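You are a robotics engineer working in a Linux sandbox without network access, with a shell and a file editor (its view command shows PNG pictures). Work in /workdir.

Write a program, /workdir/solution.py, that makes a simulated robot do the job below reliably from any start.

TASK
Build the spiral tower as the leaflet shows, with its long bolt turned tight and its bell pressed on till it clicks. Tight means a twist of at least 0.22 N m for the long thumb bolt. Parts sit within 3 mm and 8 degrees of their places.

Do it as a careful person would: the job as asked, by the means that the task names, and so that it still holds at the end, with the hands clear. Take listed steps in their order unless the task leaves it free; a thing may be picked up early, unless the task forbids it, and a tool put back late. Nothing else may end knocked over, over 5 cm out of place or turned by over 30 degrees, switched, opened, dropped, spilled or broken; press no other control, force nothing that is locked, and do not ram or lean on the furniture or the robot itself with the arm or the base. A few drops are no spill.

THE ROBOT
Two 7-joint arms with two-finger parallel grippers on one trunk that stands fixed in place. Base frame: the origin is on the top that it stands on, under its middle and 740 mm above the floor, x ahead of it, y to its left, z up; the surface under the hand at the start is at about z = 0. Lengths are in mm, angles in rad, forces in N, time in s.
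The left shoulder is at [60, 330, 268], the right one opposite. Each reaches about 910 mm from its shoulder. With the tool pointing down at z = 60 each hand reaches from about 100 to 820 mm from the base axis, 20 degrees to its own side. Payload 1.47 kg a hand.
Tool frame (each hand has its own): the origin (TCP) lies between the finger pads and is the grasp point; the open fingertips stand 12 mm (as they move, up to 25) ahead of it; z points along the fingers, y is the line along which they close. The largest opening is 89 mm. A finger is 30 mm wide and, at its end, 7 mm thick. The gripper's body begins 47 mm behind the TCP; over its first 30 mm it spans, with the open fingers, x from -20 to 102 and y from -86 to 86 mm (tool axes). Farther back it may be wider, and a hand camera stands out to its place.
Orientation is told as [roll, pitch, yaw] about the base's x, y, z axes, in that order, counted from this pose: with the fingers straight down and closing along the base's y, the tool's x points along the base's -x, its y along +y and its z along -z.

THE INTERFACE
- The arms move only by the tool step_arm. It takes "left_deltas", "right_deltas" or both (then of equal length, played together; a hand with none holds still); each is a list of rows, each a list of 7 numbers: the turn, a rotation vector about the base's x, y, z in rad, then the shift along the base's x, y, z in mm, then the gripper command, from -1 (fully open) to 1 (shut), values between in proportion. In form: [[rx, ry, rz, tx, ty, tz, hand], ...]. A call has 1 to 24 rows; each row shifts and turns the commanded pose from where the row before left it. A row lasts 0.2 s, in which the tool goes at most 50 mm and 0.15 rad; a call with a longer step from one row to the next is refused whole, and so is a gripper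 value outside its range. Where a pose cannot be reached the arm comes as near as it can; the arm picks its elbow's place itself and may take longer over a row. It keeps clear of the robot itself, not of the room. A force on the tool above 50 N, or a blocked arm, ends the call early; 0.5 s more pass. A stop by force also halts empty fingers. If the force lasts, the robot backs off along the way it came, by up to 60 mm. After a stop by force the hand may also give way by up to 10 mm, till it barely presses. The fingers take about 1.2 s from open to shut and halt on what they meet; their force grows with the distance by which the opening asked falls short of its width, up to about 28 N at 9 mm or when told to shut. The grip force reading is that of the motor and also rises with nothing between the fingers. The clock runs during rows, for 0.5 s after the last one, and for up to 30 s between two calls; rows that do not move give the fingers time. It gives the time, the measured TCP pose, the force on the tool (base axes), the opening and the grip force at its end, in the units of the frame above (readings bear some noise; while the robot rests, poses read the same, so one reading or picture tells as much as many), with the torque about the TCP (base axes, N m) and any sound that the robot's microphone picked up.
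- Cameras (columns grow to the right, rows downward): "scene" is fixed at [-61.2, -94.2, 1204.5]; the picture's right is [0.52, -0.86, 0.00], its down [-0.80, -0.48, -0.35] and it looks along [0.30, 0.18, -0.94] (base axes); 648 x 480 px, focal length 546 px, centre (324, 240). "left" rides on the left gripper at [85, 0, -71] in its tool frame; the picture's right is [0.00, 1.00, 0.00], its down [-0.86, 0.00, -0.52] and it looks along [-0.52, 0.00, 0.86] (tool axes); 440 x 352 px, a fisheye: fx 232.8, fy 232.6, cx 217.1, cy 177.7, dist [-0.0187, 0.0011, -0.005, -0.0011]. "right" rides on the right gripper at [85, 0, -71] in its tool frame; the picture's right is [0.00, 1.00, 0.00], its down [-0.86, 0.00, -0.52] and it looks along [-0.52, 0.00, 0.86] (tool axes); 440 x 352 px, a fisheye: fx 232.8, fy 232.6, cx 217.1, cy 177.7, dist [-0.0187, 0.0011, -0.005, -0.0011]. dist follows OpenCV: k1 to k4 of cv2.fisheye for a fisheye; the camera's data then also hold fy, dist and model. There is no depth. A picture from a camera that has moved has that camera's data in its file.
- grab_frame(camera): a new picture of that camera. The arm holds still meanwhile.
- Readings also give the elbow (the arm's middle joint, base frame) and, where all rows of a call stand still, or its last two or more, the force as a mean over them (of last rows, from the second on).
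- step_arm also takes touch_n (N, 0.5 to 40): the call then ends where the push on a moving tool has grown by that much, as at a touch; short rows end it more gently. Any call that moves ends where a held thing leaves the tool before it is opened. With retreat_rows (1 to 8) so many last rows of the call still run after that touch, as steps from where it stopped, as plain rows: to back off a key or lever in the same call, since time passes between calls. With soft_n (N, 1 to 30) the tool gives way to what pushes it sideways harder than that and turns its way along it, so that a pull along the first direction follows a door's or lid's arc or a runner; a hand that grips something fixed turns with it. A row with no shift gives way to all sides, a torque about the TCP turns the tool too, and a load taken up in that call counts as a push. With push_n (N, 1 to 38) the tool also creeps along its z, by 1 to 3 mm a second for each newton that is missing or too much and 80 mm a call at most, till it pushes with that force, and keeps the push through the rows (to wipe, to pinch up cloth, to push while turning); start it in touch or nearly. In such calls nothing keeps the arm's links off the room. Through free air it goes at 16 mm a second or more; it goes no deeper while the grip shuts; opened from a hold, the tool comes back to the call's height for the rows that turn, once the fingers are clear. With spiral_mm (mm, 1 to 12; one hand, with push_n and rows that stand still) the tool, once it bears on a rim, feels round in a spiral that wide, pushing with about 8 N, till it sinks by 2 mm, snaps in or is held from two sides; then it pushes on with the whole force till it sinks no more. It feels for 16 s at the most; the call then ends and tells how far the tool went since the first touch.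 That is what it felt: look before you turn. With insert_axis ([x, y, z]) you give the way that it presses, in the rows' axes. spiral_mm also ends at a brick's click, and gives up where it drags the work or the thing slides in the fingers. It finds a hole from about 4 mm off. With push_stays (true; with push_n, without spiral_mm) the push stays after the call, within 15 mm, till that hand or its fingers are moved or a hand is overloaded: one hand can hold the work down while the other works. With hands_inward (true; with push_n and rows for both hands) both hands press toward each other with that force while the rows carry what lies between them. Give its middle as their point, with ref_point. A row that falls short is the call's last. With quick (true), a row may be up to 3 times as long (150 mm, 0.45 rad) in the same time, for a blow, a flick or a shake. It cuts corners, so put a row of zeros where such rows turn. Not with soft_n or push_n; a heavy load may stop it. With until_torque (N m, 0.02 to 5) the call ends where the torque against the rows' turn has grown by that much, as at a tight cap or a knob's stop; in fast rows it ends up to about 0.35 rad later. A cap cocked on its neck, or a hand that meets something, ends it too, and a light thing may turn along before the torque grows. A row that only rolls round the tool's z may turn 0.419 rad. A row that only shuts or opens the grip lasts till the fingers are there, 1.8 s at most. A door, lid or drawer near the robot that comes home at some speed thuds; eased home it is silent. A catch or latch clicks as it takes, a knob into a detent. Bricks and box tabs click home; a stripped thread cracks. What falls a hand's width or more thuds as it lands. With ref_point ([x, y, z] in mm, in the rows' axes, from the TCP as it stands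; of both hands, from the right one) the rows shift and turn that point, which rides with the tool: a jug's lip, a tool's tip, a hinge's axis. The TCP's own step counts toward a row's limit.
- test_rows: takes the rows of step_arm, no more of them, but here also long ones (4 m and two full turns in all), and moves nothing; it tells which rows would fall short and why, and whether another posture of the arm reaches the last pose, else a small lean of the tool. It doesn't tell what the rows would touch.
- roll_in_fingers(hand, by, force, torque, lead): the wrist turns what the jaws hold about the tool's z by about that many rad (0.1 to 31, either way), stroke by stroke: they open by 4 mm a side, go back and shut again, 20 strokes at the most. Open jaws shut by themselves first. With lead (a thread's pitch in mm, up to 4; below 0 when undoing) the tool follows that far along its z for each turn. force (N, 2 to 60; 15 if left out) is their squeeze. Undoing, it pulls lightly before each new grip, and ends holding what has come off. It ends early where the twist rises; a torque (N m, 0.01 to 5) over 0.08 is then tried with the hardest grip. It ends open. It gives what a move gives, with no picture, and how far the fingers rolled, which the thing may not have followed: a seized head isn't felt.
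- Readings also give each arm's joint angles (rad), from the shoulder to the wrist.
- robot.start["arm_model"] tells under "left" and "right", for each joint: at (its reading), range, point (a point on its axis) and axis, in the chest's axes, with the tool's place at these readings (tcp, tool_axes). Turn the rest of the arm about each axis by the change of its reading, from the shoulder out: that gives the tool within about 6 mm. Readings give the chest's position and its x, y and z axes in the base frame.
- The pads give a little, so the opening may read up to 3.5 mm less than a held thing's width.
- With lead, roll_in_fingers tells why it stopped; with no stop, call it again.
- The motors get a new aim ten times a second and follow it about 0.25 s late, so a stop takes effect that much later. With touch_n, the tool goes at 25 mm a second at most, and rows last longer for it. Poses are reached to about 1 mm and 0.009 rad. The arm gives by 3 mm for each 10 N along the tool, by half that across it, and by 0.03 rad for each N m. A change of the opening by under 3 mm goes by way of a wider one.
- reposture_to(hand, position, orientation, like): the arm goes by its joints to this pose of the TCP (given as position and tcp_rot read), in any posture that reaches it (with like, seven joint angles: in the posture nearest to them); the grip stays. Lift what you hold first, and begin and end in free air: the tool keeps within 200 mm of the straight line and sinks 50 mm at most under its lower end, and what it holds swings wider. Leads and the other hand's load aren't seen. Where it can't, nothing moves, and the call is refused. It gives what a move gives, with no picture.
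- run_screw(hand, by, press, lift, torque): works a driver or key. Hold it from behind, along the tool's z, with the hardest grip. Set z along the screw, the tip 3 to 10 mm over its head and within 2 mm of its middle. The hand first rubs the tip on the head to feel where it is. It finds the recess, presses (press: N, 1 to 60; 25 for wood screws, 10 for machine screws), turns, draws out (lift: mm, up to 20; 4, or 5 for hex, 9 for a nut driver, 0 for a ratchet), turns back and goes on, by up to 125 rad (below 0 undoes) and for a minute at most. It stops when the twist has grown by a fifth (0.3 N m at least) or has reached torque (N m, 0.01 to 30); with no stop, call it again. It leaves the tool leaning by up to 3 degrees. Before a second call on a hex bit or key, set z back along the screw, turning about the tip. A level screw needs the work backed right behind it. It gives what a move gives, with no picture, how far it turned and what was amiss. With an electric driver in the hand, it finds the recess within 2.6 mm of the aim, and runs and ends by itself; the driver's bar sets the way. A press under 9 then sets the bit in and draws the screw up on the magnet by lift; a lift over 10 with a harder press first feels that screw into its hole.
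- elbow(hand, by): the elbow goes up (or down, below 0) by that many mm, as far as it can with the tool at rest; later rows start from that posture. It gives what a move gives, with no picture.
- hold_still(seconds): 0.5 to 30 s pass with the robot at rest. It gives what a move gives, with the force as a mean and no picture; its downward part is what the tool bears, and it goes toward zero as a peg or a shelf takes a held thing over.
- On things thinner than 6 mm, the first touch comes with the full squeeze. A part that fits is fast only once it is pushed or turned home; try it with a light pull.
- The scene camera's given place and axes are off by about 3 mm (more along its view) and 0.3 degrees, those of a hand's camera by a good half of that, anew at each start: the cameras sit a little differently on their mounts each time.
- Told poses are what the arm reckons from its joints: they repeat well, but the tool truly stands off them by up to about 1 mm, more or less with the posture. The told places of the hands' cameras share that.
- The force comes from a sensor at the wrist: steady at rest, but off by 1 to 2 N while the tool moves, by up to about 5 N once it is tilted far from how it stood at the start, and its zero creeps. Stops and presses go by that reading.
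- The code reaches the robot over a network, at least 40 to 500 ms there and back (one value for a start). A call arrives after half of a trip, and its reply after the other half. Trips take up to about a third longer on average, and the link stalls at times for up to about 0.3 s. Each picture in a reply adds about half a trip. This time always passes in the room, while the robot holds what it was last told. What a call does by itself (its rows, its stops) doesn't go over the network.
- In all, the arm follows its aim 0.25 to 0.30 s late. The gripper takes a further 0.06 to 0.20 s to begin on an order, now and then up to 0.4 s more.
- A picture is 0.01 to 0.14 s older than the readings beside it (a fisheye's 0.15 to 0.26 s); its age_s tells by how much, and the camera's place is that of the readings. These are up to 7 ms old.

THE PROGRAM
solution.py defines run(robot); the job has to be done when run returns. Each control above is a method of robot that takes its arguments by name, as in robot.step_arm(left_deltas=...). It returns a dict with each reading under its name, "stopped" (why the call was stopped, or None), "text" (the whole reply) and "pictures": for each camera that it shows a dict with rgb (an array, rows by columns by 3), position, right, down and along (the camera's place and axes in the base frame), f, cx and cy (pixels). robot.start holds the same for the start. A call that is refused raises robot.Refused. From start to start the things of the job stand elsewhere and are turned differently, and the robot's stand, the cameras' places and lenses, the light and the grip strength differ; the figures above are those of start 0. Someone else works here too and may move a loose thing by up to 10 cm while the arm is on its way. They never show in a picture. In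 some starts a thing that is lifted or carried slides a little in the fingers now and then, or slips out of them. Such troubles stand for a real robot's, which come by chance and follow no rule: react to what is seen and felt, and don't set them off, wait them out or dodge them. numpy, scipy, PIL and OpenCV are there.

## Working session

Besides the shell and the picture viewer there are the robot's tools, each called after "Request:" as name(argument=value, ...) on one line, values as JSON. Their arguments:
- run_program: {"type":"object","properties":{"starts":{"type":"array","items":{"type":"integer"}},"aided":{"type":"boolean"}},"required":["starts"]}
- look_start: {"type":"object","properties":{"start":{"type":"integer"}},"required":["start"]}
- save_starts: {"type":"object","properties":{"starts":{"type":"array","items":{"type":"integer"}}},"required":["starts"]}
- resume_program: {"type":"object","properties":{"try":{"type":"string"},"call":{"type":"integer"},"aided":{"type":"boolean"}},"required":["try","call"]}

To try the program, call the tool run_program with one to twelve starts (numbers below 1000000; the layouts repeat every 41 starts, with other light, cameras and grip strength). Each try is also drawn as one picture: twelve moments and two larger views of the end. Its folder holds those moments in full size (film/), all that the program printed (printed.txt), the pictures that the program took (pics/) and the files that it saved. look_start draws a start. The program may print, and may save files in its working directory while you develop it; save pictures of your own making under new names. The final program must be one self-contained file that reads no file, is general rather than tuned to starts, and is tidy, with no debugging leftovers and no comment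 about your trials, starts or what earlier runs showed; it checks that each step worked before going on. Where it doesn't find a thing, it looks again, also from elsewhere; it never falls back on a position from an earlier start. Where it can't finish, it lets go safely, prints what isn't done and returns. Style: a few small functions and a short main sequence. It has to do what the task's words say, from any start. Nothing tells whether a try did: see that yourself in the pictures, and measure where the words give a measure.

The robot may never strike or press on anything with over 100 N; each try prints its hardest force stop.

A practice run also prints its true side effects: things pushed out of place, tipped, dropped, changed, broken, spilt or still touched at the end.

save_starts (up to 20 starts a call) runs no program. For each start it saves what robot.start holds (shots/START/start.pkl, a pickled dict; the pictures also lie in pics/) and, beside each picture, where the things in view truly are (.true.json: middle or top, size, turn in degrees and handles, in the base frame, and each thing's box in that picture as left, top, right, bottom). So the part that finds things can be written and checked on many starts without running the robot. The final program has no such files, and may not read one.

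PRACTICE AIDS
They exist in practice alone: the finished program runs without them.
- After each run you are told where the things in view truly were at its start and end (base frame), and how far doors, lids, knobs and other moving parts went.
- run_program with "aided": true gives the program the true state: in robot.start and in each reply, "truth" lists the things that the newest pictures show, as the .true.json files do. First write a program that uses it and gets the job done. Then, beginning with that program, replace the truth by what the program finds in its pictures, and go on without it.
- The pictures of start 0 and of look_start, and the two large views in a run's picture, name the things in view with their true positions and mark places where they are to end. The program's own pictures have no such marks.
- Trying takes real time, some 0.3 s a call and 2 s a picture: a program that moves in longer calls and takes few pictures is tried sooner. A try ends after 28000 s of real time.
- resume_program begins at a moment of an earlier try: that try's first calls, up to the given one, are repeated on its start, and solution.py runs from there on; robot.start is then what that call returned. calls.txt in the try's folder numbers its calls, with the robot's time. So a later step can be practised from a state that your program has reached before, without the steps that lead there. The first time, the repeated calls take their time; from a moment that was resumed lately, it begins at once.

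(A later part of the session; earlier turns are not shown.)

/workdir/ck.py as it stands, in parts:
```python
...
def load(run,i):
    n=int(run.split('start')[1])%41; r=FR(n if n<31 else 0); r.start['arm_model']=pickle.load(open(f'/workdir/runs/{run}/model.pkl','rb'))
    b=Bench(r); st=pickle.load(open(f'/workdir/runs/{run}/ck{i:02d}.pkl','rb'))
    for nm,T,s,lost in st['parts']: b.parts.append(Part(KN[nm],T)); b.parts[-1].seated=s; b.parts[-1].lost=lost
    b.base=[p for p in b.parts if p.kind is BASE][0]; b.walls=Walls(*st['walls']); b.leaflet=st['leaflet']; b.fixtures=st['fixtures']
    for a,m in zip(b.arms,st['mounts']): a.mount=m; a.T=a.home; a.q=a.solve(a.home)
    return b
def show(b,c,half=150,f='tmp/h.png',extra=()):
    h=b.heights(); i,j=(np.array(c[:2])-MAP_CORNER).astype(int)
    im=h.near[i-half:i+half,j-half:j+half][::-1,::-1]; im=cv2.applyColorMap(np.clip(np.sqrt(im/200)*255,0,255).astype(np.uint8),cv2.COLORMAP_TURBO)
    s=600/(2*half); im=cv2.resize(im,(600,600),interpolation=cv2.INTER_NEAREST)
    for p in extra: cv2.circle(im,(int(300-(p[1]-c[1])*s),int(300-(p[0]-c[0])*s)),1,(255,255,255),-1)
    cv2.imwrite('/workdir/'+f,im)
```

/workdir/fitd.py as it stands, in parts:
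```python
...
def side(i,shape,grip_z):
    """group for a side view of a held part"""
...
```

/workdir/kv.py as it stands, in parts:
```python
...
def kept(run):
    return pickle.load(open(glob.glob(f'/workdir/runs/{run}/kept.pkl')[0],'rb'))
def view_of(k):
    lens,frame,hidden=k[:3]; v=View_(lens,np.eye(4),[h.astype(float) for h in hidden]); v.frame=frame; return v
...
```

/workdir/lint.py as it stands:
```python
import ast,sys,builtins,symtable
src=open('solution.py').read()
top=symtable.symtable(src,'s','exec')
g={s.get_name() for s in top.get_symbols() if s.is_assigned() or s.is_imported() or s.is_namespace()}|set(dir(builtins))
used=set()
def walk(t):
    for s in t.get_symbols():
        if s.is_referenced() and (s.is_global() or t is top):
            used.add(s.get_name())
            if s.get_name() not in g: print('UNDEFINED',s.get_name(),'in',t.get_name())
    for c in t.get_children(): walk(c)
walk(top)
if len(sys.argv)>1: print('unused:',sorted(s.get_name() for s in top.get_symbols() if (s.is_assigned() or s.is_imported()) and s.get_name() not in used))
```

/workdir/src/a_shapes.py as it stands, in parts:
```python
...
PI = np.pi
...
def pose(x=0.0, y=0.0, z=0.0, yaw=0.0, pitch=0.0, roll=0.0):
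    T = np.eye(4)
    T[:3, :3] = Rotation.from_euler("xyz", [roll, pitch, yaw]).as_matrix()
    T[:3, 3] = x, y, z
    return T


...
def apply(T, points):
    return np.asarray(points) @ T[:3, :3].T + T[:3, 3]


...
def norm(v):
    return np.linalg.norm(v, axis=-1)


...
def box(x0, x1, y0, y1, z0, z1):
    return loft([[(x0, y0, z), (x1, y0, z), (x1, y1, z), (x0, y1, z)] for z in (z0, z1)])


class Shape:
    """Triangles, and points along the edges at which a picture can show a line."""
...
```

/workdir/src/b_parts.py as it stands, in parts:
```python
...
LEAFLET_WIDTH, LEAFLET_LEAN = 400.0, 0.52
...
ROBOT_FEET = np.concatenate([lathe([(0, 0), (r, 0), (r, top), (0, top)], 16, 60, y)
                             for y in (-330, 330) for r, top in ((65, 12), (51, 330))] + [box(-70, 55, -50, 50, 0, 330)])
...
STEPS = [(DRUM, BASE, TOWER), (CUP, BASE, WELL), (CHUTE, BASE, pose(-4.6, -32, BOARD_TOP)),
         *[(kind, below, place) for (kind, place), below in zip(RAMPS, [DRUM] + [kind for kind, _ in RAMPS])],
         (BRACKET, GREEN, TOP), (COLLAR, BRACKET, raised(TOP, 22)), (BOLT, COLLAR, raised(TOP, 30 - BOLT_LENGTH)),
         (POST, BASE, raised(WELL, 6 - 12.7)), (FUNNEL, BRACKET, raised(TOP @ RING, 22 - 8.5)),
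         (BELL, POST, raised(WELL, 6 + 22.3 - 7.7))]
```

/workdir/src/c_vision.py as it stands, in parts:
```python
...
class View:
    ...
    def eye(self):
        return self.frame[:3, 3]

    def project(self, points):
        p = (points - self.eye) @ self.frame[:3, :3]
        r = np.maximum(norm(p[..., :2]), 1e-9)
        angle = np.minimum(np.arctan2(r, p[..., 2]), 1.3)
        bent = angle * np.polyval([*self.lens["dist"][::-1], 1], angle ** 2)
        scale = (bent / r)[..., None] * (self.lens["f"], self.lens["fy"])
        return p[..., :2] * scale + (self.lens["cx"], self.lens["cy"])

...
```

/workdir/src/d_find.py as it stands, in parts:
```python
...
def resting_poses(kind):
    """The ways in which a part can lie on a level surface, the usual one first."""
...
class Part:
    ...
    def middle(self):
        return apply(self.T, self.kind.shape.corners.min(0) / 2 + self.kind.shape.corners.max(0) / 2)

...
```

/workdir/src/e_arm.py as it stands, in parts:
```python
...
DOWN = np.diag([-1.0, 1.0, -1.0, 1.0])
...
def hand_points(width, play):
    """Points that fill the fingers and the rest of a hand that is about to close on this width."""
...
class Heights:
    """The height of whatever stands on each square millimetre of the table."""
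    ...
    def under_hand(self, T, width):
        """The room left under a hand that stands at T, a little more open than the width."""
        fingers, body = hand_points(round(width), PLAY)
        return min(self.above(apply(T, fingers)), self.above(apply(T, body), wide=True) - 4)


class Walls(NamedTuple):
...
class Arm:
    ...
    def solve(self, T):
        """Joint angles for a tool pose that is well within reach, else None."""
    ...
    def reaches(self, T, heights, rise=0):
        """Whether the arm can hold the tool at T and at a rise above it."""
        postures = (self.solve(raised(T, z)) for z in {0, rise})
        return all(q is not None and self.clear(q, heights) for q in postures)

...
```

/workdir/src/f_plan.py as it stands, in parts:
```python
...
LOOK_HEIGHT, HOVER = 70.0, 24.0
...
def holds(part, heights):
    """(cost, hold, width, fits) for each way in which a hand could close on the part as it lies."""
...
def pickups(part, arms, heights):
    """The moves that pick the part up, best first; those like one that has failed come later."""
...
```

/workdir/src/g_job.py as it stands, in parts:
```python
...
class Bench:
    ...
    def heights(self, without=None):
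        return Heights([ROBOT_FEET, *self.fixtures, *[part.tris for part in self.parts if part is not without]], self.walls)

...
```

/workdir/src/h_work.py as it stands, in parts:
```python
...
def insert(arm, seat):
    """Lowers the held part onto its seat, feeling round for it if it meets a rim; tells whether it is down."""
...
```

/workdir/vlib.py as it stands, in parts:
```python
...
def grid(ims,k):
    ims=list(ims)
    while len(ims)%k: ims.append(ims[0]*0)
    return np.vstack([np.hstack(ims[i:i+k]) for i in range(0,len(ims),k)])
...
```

```bash
cd /workdir; cat > tmp/t8.py <<'E'
import sys; sys.path.insert(0,'/workdir')
from ck import *
O=pickle.load(open('runs/018_start1/out.pkl','rb')); b=load('017_start1',0); R=b.arms[1]
print(R.model['range'].round(2).tolist())
rows=[]
for cam,z,tilt,r,q,text,_ in O:
    if q is None: continue
    T=pose(60+r,-330,z,0,np.radians(tilt))@pose(yaw=PI+cam)@DOWN; f,body=hand_points(89,0)
    P=apply(T,body); F=apply(T,f); rows.append((round(norm(P[:,:2]-(60,-330)).min()),round(norm(F[:,:2]-(60,-330)).min()),'X' if 'body' in text else '.',cam,z,tilt,r))
for r in sorted(rows)[:44]: print(*r,end=' | ')
E
OMP_NUM_THREADS=1 python tmp/t8.py
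cat > why.py <<'E'
"""why.py RUN step [ck] : planner diagnosis"""
from ck import *
run,j=sys.argv[1],int(sys.argv[2]); b=load(run,int(sys.argv[3]) if len(sys.argv)>3 else 99); k,_,place=STEPS[j-(j>13)]
ps=[p for p in b.parts if p.kind is k and not p.seated]; p=min(ps,key=lambda p:norm(p.middle-b.base.middle)) if len(sys.argv)<5 else ps[int(sys.argv[4])]
H,C=b.heights(),b.heights(without=p); seat=b.base.T@place; print(k.name,[q.middle.round() for q in ps],p.T[:3,2],b.walls,'seat',seat[:3,3].round())
hs=list(holds(p,H)); pk=pickups(p,b.arms,H); print('holds',len(hs),'pickups',[(a.side,sum(m.arm is a for m in pk)) for a in b.arms],[(m.arm.side[0],round(float(m.cost),1)) for m in pk[:12]])
free=Part(k,pose(400,-300)@resting_poses(k)[0]); E=Heights([ROBOT_FEET],Walls(-900,900,900))
for c,hold,w,fits in [h for h in holds(free,E) if h[3]][:1]:
  for a in b.arms:
    n=k.turns or 12; Ts=[seat@pose(yaw=2*PI*i/n)@hold for i in range(n)]
    print(a.side,[(int(a.solve(T) is not None),int(a.reaches(T,C,k.socket+HOVER)),round(float(C.under_hand(T,w)))) for T in Ts])
show(b,p.middle,f='tmp/h1.png'); show(b,seat[:3,3],f='tmp/h2.png'); cv2.imwrite('tmp/h.png',np.hstack([cv2.imread('tmp/h1.png'),cv2.imread('tmp/h2.png')])[::2,::2])
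E
echo; export OMP_NUM_THREADS=1; python why.py 017_start8 15; python why.py 017_start0 1;  python why.py 017_start1 14
```

```text
[[-3.05, 3.05], [-2.02, 2.06], [-3.05, 3.05], [-0.05, 3.16], [-3.05, 3.05], [-1.66, 3.11], [-3.05, 3.05]]
47 50 X 1.57 30 35 100 | 47 50 X 1.57 100 35 100 | 54 71 X 2.6 30 35 100 | 54 71 X 2.6 100 35 100 | 55 66 X 1.57 100 25 120 | 58 87 . 2.6 100 25 120 | 60 55 X 1.57 30 45 100 | 60 55 X 1.57 100 45 100 | 67 70 X 1.57 30 35 120 | 67 70 X 1.57 100 35 120 | 70 73 . 2.6 100 45 100 | 70 73 X 2.6 30 45 100 | 72 89 . 2.6 30 35 120 | 72 89 . 2.6 100 35 120 | 75 86 . 1.57 30 25 140 | 75 86 . 1.57 100 25 140 | 75 106 . 2.6 30 25 140 | 75 106 . 2.6 100 25 140 | 80 75 . 1.57 100 45 120 | 80 75 X 1.57 30 45 120 | 81 124 . 2.6 100 15 160 | 83 64 X 1.57 30 60 100 | 83 64 X 1.57 100 60 100 | 84 103 . 1.57 100 15 160 | 87 90 . 1.57 30 35 140 | 87 90 . 1.57 100 35 140 | 88 91 . 2.6 30 45 120 | 88 91 . 2.6 100 45 120 | 90 107 . 2.6 30 35 140 | 90 107 . 2.6 100 35 140 | 94 106 . 1.57 30 25 160 | 94 106 . 1.57 100 25 160 | 94 125 . 2.6 30 25 160 | 94 125 . 2.6 100 25 160 | 95 92 . 0 30 35 100 | 95 92 . 0 100 35 100 | 96 78 . 2.6 100 60 100 | 96 78 X 2.6 30 60 100 | 99 144 . 2.6 30 15 180 | 99 144 . 2.6 100 15 180 | 100 95 . 1.57 30 45 140 | 100 95 . 1.57 100 45 140 | 100 111 . 0 100 25 120 | 103 84 . 1.57 30 60 120 | 
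funnel [array([ 470., -272.,   20.])] [-0. -0.  1.] Walls(right=np.float64(-626.0), left=np.float64(616.0), front=np.float64(716.0)) seat [ 99. -57. 144.]
holds 196 pickups [('left', 58), ('right', 133)] [('r', 1.7), ('r', 1.7), ('r', 1.7), ('r', 1.7), ('r', 1.7), ('r', 1.7), ('r', 1.7), ('r', 1.7), ('r', 1.7), ('r', 1.7), ('r', 1.7), ('r', 1.7)]
left [(1, 0, -126), (1, 0, -100), (1, 0, -100), (1, 0, -126), (1, 0, -126), (1, 0, -126), (0, 0, -126), (1, 0, -100), (1, 0, -100), (1, 0, -126), (1, 0, -126), (1, 0, -126)]
right [(1, 0, -126), (1, 0, -100), (1, 0, -100), (1, 0, -126), (1, 0, -126), (1, 0, -126), (1, 0, -126), (1, 0, -100), (1, 0, -100), (1, 0, -126), (1, 0, -126), (0, 0, -126)]
catch cup [array([ 177., -363.,    7.])] [ 0. -0.  1.] Walls(right=np.float64(-576.0), left=np.float64(666.0), front=np.float64(718.0)) seat [296.  24.  22.]
holds 32 pickups [('left', 0), ('right', 4)] [('r', 3.6), ('r', 3.7), ('r', 3.8), ('r', 4.3)]
left [(1, 1, 3), (0, 0, 3), (1, 1, 3), (1, 1, 3), (1, 1, 3), (1, 1, 3), (1, 1, 3), (1, 1, 3), (1, 1, 3), (1, 1, 3), (1, 1, 3), (1, 1, 3)]
right [(1, 1, 3), (1, 1, 3), (1, 1, 3), (1, 1, 3), (1, 1, 3), (0, 0, 3), (1, 1, 3), (1, 1, 3), (1, 1, 3), (1, 1, 3), (1, 1, 3), (1, 1, 3)]
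bell post [array([ 585., -499.,    7.])] [ 0.95 -0.31 -0.  ] Walls(right=np.float64(-826.0), left=np.float64(418.0), front=np.float64(722.0)) seat [ 369. -130.   15.]
holds 8 pickups [('left', 0), ('right', 2)] [('r', 2.3), ('r', 3.4)]
left [(1, 1, -52), (1, 1, -25), (1, 1, -79), (1, 1, -79), (1, 1, -50), (1, 1, -52), (1, 1, -52), (1, 1, -25), (1, 1, 8), (1, 1, -22), (0, 0, -50), (1, 1, -52)]
right [(1, 1, -52), (0, 0, -25), (1, 1, -79), (1, 1, -79), (1, 1, -50), (1, 1, -52), (1, 1, -52), (1, 1, -25), (1, 1, 8), (1, 1, -22), (1, 1, -50), (1, 1, -52)]
```

```bash
cd /workdir; export OMP_NUM_THREADS=1; python why.py 017_start3 6 99 0 | head -2;  python why.py 017_start3 6 99 1 | head -2; python - <<'E'
from kv import *
a=cv2.imread('tmp/h.png'); f=sorted(glob.glob('runs/017_start3/film/*'))[-1]; g=sorted(glob.glob('runs/017_start8/film/*'))[-1]
im=np.hstack([cv2.imread(f)[:,50:590],cv2.imread(g)[:,50:590]]); out=np.zeros((700,1080,3),np.uint8); out[:400]=im; out[400:,:600]=a
s=cv2.imread('shots/8/pics/000_scene.png'); out[400:,600:1005]=cv2.resize(s,(405,300)); cv2.imwrite('tmp/k.png',out)
E
```

```text
white ramp [array([632., 104.,  11.]), array([156., 199.,  11.])] [ 0. -0.  1.] Walls(right=np.float64(-826.0), left=np.float64(420.0), front=np.float64(722.0)) seat [ 324. -185.   82.]
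holds 0 pickups [('left', 0), ('right', 0)] []
white ramp [array([632., 104.,  11.]), array([156., 199.,  11.])] [-0. -0.  1.] Walls(right=np.float64(-826.0), left=np.float64(420.0), front=np.float64(722.0)) seat [ 324. -185.   82.]
holds 56 pickups [('left', 5), ('right', 10)] [('l', 3.4), ('r', 3.5), ('r', 3.5), ('r', 3.6), ('r', 3.6), ('r', 3.7), ('r', 3.8), ('r', 4.0), ('r', 4.0), ('r', 4.4), ('l', 4.4), ('l', 4.6)]
```

View /workdir/tmp/k.png

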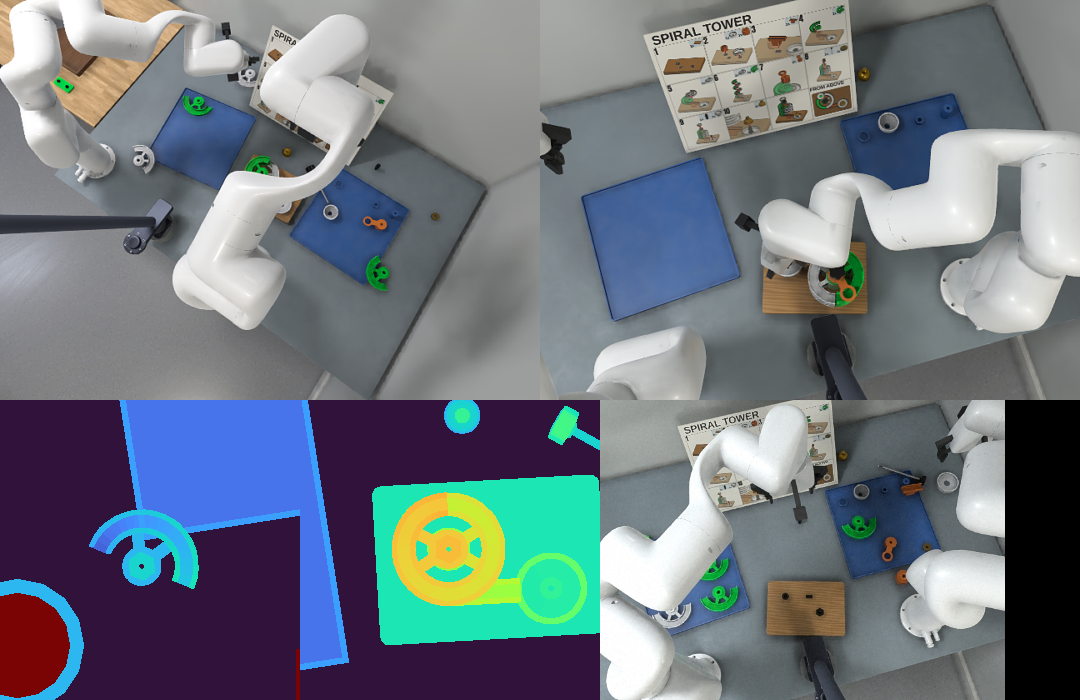

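```bash
cd /workdir; export OMP_NUM_THREADS=1; cat > tmp/t9.py <<'E'
import sys; sys.path.insert(0,'/workdir')
from kv import *
from ck import load
def wire(v,tris,im,col=(255,0,255)):
    s=Shape(tris,spacing=6)
    for p in v.project(s.points[s.sharp]): cv2.circle(im,(int(p[0]),int(p[1])),0,col,-1)
ims=[]
b=load('017_start3',99); K=kept('017_start3'); L=b.fixtures[0]; print(L.reshape(-1,3).min(0),L.reshape(-1,3).max(0))
T=pose(*(L.reshape(-1,3).min(0)[:1]),L.reshape(-1,3)[:,1].mean())@pose(pitch=LEAFLET_LEAN)
for i in (-6,-5,-2):
    v=view_of(K[i]); im=vlib.gam(np.ascontiguousarray(v.lens['rgb'][...,::-1]),.8); wire(v,apply(T,box(0,5,-200,200,0,315)),im); ims.append(im)
K=kept('017_start8'); c=np.array([20,0,110.]); vs=[view_of(k) for k in K]
vs=[(i,v) for i,v in enumerate(vs) if norm(v.project(c)-(217,150))<130 and norm(v.eye-c)<330]
print([(i,v.eye.round()) for i,v in vs])
for i,v in [vs[0],vs[len(vs)//2],vs[-1]]:
    im=vlib.gam(np.ascontiguousarray(v.lens['rgb'][...,::-1]),.7); wire(v,box(-70,55,-50,50,0,330),im); ims.append(im); cv2.putText(im,str(i),(5,15),0,.5,(0,255,255))
cv2.imwrite('tmp/k.png',vlib.grid(ims,3))
E
python tmp/t9.py
```

```text
[ 532.   -380.     -2.48] [692.86  20.   273.36]
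[(82, array([ 234., -132.,  212.])), (83, array([187.,  27., 314.])), (84, array([192.,  24., 309.]))]
```

View /workdir/tmp/k.png

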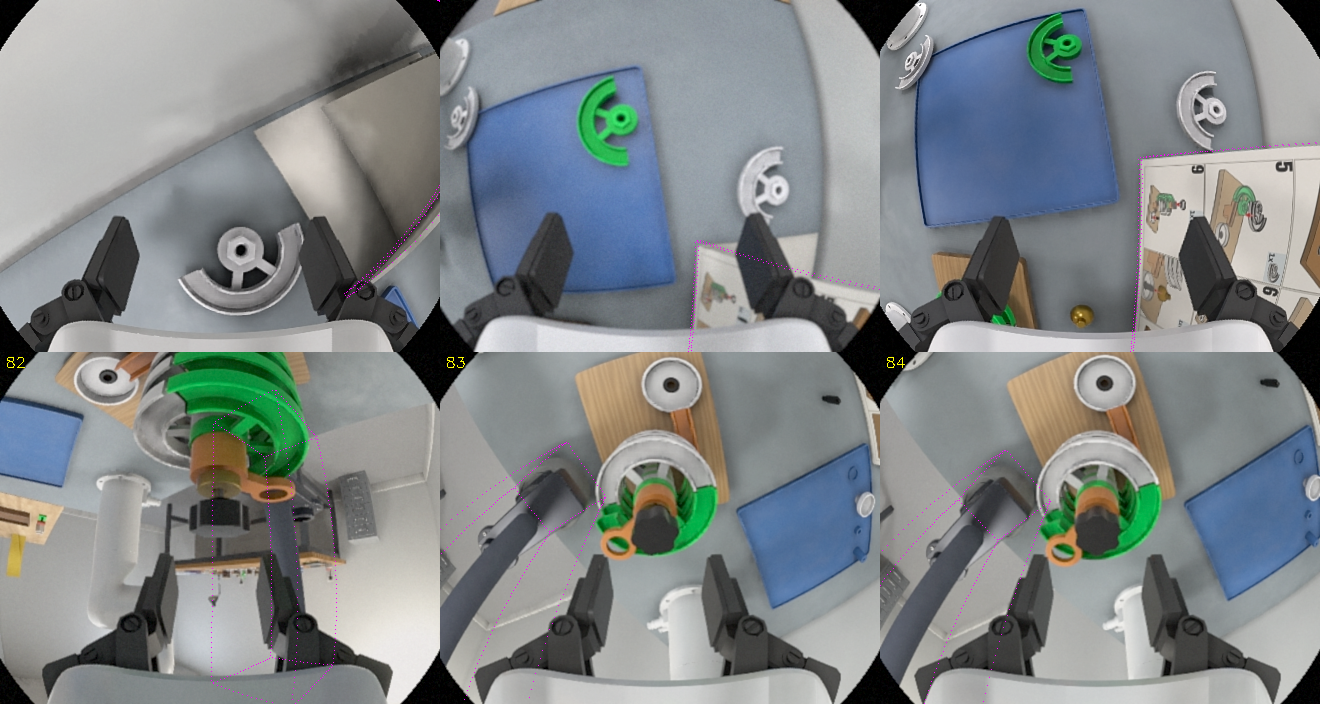

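```bash
cd /workdir; wc -l src/*.py; cat build.sh
```

```text
  117 src/a_shapes.py
  128 src/b_parts.py
  151 src/c_vision.py
  228 src/d_find.py
  251 src/e_arm.py
  117 src/f_plan.py
  159 src/g_job.py
  214 src/h_work.py
 1365 total
#!/bin/bash
# build.sh dev [LAST] [RESUME ck] [extra.py]  |  build.sh final
cd /workdir
if [ "$1" = final ]; then cat src/*.py | grep -v '# DEV$' > solution.py
else cat src/*.py harness.py $4 > solution.py; echo "LAST=${2:-99}; RESUME='${3:+/workdir/$3}'; VERBOSE=${V:-0}" >> solution.py; fi
python lint.py
```

```bash
cd /workdir; cat src/a_shapes.py src/b_parts.py
```

```text
import copy
import functools
import itertools
import re
from dataclasses import dataclass, replace
from typing import NamedTuple

import cv2
import numpy as np
from scipy.spatial import ConvexHull
from scipy.spatial.transform import Rotation

PI = np.pi
UP = np.array([0.0, 0.0, 1.0])


# ---------------------------------------------------------------- poses

def pose(x=0.0, y=0.0, z=0.0, yaw=0.0, pitch=0.0, roll=0.0):
    T = np.eye(4)
    T[:3, :3] = Rotation.from_euler("xyz", [roll, pitch, yaw]).as_matrix()
    T[:3, 3] = x, y, z
    return T


def inv(T):
    return np.linalg.inv(T)


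def apply(T, points):
    return np.asarray(points) @ T[:3, :3].T + T[:3, 3]


def nudged(T, twist):
    """T shifted by twist[:3] and turned about its own origin by twist[3:], in base axes."""
    N = T.copy()
    N[:3, :3] = Rotation.from_rotvec(twist[3:]).as_matrix() @ T[:3, :3]
    N[:3, 3] += twist[:3]
    return N


def twist_between(A, B):
    return np.r_[B[:3, 3] - A[:3, 3], Rotation.from_matrix(B[:3, :3] @ A[:3, :3].T).as_rotvec()]


def raised(T, height):
    return pose(z=height) @ T


def at_least(T, level):
    return raised(T, max(0, level - T[2, 3]))


def wrap(angle):
    return (angle + PI) % (2 * PI) - PI


def heading(T):
    return np.arctan2(T[1, 0], T[0, 0])


def norm(v):
    return np.linalg.norm(v, axis=-1)


# ---------------------------------------------------------------- shapes

def loft(sections, closed=False):
    """Outward triangles of the solid through a row of equally long loops."""
    a = np.asarray(sections, float)
    b = np.roll(a, -1, 0)
    caps = []
    if not closed:
        caps = [[s[0], s[i], s[i + 1]] for s in (a[0][::-1], a[-1]) for i in range(1, len(s) - 1)]
        a, b = a[:-1], b[:-1]
    c, d = np.roll(a, -1, 1), np.roll(b, -1, 1)
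    tris = np.concatenate([np.stack(t, 2).reshape(-1, 3, 3) for t in ((a, c, d), (a, d, b))]
                          + [np.reshape(caps, (-1, 3, 3))])
    return tris if np.linalg.det(tris).sum() > 0 else tris[:, ::-1]


def lathe(profile, sides=32, x=0.0, y=0.0):
    """The solid swept by a loop of (radius, height) about an upright axis."""
    angles = PI / 2 + np.arange(sides) * 2 * PI / sides
    return loft([[(x + r * np.cos(a), y + r * np.sin(a), z) for r, z in profile] for a in angles], True)


def ring(inner, outer, z0, z1, **where):
    return lathe([(inner, z0), (outer, z0), (outer, z1), (inner, z1)], **where)


def box(x0, x1, y0, y1, z0, z1):
    return loft([[(x0, y0, z), (x1, y0, z), (x1, y1, z), (x0, y1, z)] for z in (z0, z1)])


class Shape:
    """Triangles, and points along the edges at which a picture can show a line."""

    def __init__(self, *solids, spacing=1.5):
        tris = np.concatenate(solids)
        normals = np.cross(tris[:, 1] - tris[:, 0], tris[:, 2] - tris[:, 0])
        keep = norm(normals) > 1e-6
        self.tris, self.normals = tris[keep], normals[keep] / norm(normals[keep])[:, None]
        self.corners = np.unique(self.tris.reshape(-1, 3).round(3), axis=0)
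        faces, rows = {}, []
        for tri, normal in zip(self.tris.round(3) + 0.0, self.normals):
            for a, b in zip(tri, np.roll(tri, 1, 0)):
                faces[(*a, *b)] = normal
        for ends, left in faces.items():
            right = faces.get(ends[3:] + ends[:3])
            if right is not None and ends[:3] < ends[3:] and left @ right < 0.998:
                a, b = np.reshape(ends, (2, 3))
                count = max(1, round(norm(b - a) / spacing))
                rows += [(a + (b - a) * (i + 0.5) / count, (b - a) / norm(b - a), left, right)
                         for i in range(count)]
        self.points, self.tangents, self.left, self.right = np.swapaxes(rows, 0, 1)
        self.sharp = np.sum(self.left * self.right, 1) < 0.8


# ---------------------------------------------------------------- the parts

def boss(bore, z):
    """A bored and chamfered hexagon, 6 high and 22 across the flats, which face along x."""
    sections = []
    for i in range(24):
        angle, swell = PI / 2 + i * PI / 12, 1 / np.cos((i % 4 - 2) * PI / 12)
        profile = (bore, 0), (11 * swell, 0), (11 * swell, 4.7), (9.8 * swell, 5.9), (bore + 1.2, 5.9), (bore, 4.7)
        sections.append([(r * np.cos(angle), r * np.sin(angle), z + up) for r, up in profile])
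    return loft(sections, True)


def star(z0, z1):
    """The bolt's knob, with two of its six lobes along y."""
    outline = [(r, PI / 2 + i * PI / 3 + turn) for i in range(6) for r, turn in ((17, -0.085), (17, 0.085), (13.8, PI / 6))]
    return loft([[(0, 0, z) if axis else (r * np.cos(a), r * np.sin(a), z)
                  for axis, z in ((True, z0), (False, z0), (False, z1), (True, z1))] for r, a in outline], True)


def board(length, width, height, corner=8.0):
    outline = [(sx * (length / 2 - corner) + corner * np.cos(a), sy * (width / 2 - corner) + corner * np.sin(a))
               for k, (sx, sy) in enumerate([(1, 1), (-1, 1), (-1, -1), (1, -1)])
               for a in (k + np.linspace(0, 1, 5)) * PI / 2]
    return loft([[(x, y, z) for x, y in outline] for z in (0, height)])


def half_turn(r0, r1, z0, z1):
    """A strip that sinks by one ramp's height on its way round the -x side."""
    return loft([[(-r * np.sin(PI * t), r * np.cos(PI * t), z + RAMP_RISE * (1 - t))
                  for r, z in ((r0, z0), (r1, z0), (r1, z1), (r0, z1))] for t in np.linspace(0, 1, 19)])


def trough(y0, y1, z0, z1):
    """A strip that slopes along the chute."""
    return loft([[(x, y, z + fall) for y, z in ((y0, z0), (y1, z0), (y1, z1), (y0, z1))]
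                 for x, fall in ((-32.7, 0), (32.7, -4.8))])


def all_round(z, depth, width, count=12):
    return [Grip((0, 0, z), PI * i / count, depth, width) for i in range(count)]


class Grip(NamedTuple):
    """Where the pads meet a part: the middle of that line, the way they close, and half the line's length."""
    point: tuple
    angle: float
    depth: float
    width: float
    fits: bool = True   # false for a grip that only serves to move the part about


@dataclass(eq=False)
class Kind:
    name: str
    colour: str
    shape: Shape
    turns: int           # how often it looks the same in a full turn; 0 if its turn does not matter
    grips: list = ()
    socket: float = 6.0  # how deep it goes onto or into its seat
    coats: list = ()     # colour and triangles of each piece, if not all of one colour
    push: float = 14.0   # the force with which it is seated

    def __post_init__(self):
        self.coats = self.coats or [(self.colour, self.shape.tris)]


RAMP_RISE, BOARD_TOP, TRAY_FLOOR, BOLT_LENGTH = 12.0, 22.0, 4.0, 141.0
TOWER, WELL = pose(-40, 13, BOARD_TOP), pose(60, -32, BOARD_TOP)
RING = pose(yaw=2 * PI / 3) @ pose(45)

BOARD = board(224, 156, BOARD_TOP)
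BOSSES = np.concatenate([apply(TOWER, boss(2.6, 0)), box(-18.7, 0.7, -36.8, -27.2, BOARD_TOP, BOARD_TOP + 5),
                         apply(WELL, ring(4.7, 9.5, 0, 6))])
BASE = Kind("base", "wood", Shape(BOARD, BOSSES, spacing=2), 1, coats=[("wood", BOARD), ("black", BOSSES)])
DRUM = Kind("foot drum", "orange", Shape(ring(4.4, 20, 0, 24), boss(4.4, 24)), 6, all_round(16, 8, 39.5))
CUP = Kind("catch cup", "white", Shape(
    lathe([(10, 0), (34.4, 0), (34.4, 15), (31.2, 15), (31.2, 3), (10, 3)], 48)), 0, all_round(9, 6, 68.5))
CHUTE = Kind("chute", "orange", Shape(
    trough(-10.6, -8, 24, 34), trough(8, 10.6, 24, 34), trough(-9, 9, 24.2, 26.5), box(-19, 11, -10, 10, 0, 21)), 1,
    [Grip((-3, 0, 24), PI / 2, 9, 21), Grip((0, 0, 27), 0, 4, 65.4, False)])
GREEN = Kind("green ramp", "green", Shape(
    ring(4.4, 18, 0, RAMP_RISE), boss(4.4, RAMP_RISE),
    half_turn(34.7, 37.2, 0.3, 10), half_turn(53.2, 55.3, 0.3, 10), half_turn(35.5, 54.5, 0.5, 2),
    *[apply(pose(yaw=a), box(17, 35, -4.3, 4.3, 8.5, 11.9)) for a in (5 * PI / 6, 7 * PI / 6)]), 1,
    [Grip((-18.6 * np.cos(a), -18.6 * np.sin(a), 7), a, 5, 73.2) for a in np.radians([0, 20, -20, 40, -40])]
    + all_round(14.6, 2.4, 22, 3))
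WHITE = replace(GREEN, name="white ramp", colour="white", coats=())
BRACKET = Kind("funnel bracket", "orange", Shape(
    ring(3.4, 17.1, 0, 22), apply(RING, box(-30, -12, -8, 8, 17, 21.9)),
    apply(RING, lathe([(9.3, 16), (15, 16), (15, 22), (10.4, 22), (9.3, 20.9)]))), 1, all_round(15, 7, 34))
COLLAR = Kind("brass collar", "brass", Shape(ring(3.7, 13.3, 0, 8)), 0, all_round(4.5, 3.5, 26.3), 0, push=4)
SHAFT = lathe([(0, 0), (2, 0), (2.5, 1.5), (2.5, BOLT_LENGTH), (0, BOLT_LENGTH)], 16)
KNOB = np.concatenate([lathe([(0, BOLT_LENGTH), (6.6, BOLT_LENGTH), (6.6, 145), (0, 145)], 16), star(145, 158)])
BOLT = Kind("thumb bolt", "black", Shape(SHAFT, KNOB), 0,
            [Grip((0, 0, 151), PI / 2, 10, 33), *[Grip((0, 0, z), PI / 2, 7, 5, False) for z in (110, 90, 70)]], BOLT_LENGTH,
            [("black", KNOB), ("steel", SHAFT)], push=4)
POST = Kind("bell post", "black", Shape(lathe(
    [(0, 0), (3.7, 0), (4.4, 0.8), (4.4, 12.7), (6.6, 12.7), (6.6, 35), (2.6, 35), (2.6, 42.3), (0, 42.3)], 24)), 0,
    all_round(28, 7, 13.5), 12.7, push=10)
FUNNEL = Kind("funnel", "white", Shape(
    lathe([(6.8, 0), (8.8, 0), (8.8, 8), (24.4, 23), (24.4, 32.3), (21, 32.3), (21, 24), (6.8, 9)])), 0,
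    all_round(27.3, 5, 48.5), 8, [("white", ring(17, 24, 26, 32))], push=8)
BELL = Kind("bell", "brass", Shape(lathe(
    [(0, 7.7), (6.6, 7.7), (6.6, 15), (15.3, 5), (15.3, 0), (16.6, 0), (16.5, 5), (15.9, 9.5), (13.8, 13.5), (9.7, 17),
     (5.9, 18.5), (5.9, 29.5), (0, 29.5)])), 0, all_round(24.5, 5, 12.2), 7, push=30)
KINDS = [BASE, *[GREEN] * 4, *[WHITE] * 3, CUP, FUNNEL, DRUM, CHUTE, BRACKET, COLLAR, BELL, BOLT, POST]

LEAFLET_WIDTH, LEAFLET_LEAN = 400.0, 0.52
LEAFLET = np.concatenate([apply(pose(pitch=LEAFLET_LEAN), box(0, 5, -LEAFLET_WIDTH / 2, LEAFLET_WIDTH / 2, z, z + 15))
                          for z in range(0, 305, 15)])
TRAY = Kind("tray", "blue", Shape(
    box(-150, 150, -146, 146, 0, TRAY_FLOOR), *[box(x, x + 3, -146, 146, 0, 9) for x in (-150, 147)],
    *[box(-147, 147, y, y + 3, 0, 9) for y in (-146, 143)], spacing=4), 4)
HOLDERS = np.concatenate([lathe([(0, 0), (r, 0), (r, top), (0, top)], 12, 99, y)
                          for y, r, top in ((104, 14, 11), (-40, 10, 15), (-106, 11, 42))])
ROBOT_FEET = np.concatenate([lathe([(0, 0), (r, 0), (r, top), (0, top)], 16, 60, y)
                             for y in (-330, 330) for r, top in ((65, 12), (51, 330))] + [box(-70, 55, -50, 50, 0, 330)])

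# The leaflet's steps: each part, the part that receives it, and its place in the base's frame.
RAMPS = [(WHITE if i % 2 else GREEN, raised(TOWER, 24 + i * RAMP_RISE) @ pose(yaw=i * PI)) for i in range(7)]
TOP = raised(TOWER, 24 + 7 * RAMP_RISE)
STEPS = [(DRUM, BASE, TOWER), (CUP, BASE, WELL), (CHUTE, BASE, pose(-4.6, -32, BOARD_TOP)),
         *[(kind, below, place) for (kind, place), below in zip(RAMPS, [DRUM] + [kind for kind, _ in RAMPS])],
         (BRACKET, GREEN, TOP), (COLLAR, BRACKET, raised(TOP, 22)), (BOLT, COLLAR, raised(TOP, 30 - BOLT_LENGTH)),
         (POST, BASE, raised(WELL, 6 - 12.7)), (FUNNEL, BRACKET, raised(TOP @ RING, 22 - 8.5)),
         (BELL, POST, raised(WELL, 6 + 22.3 - 7.7))]
```

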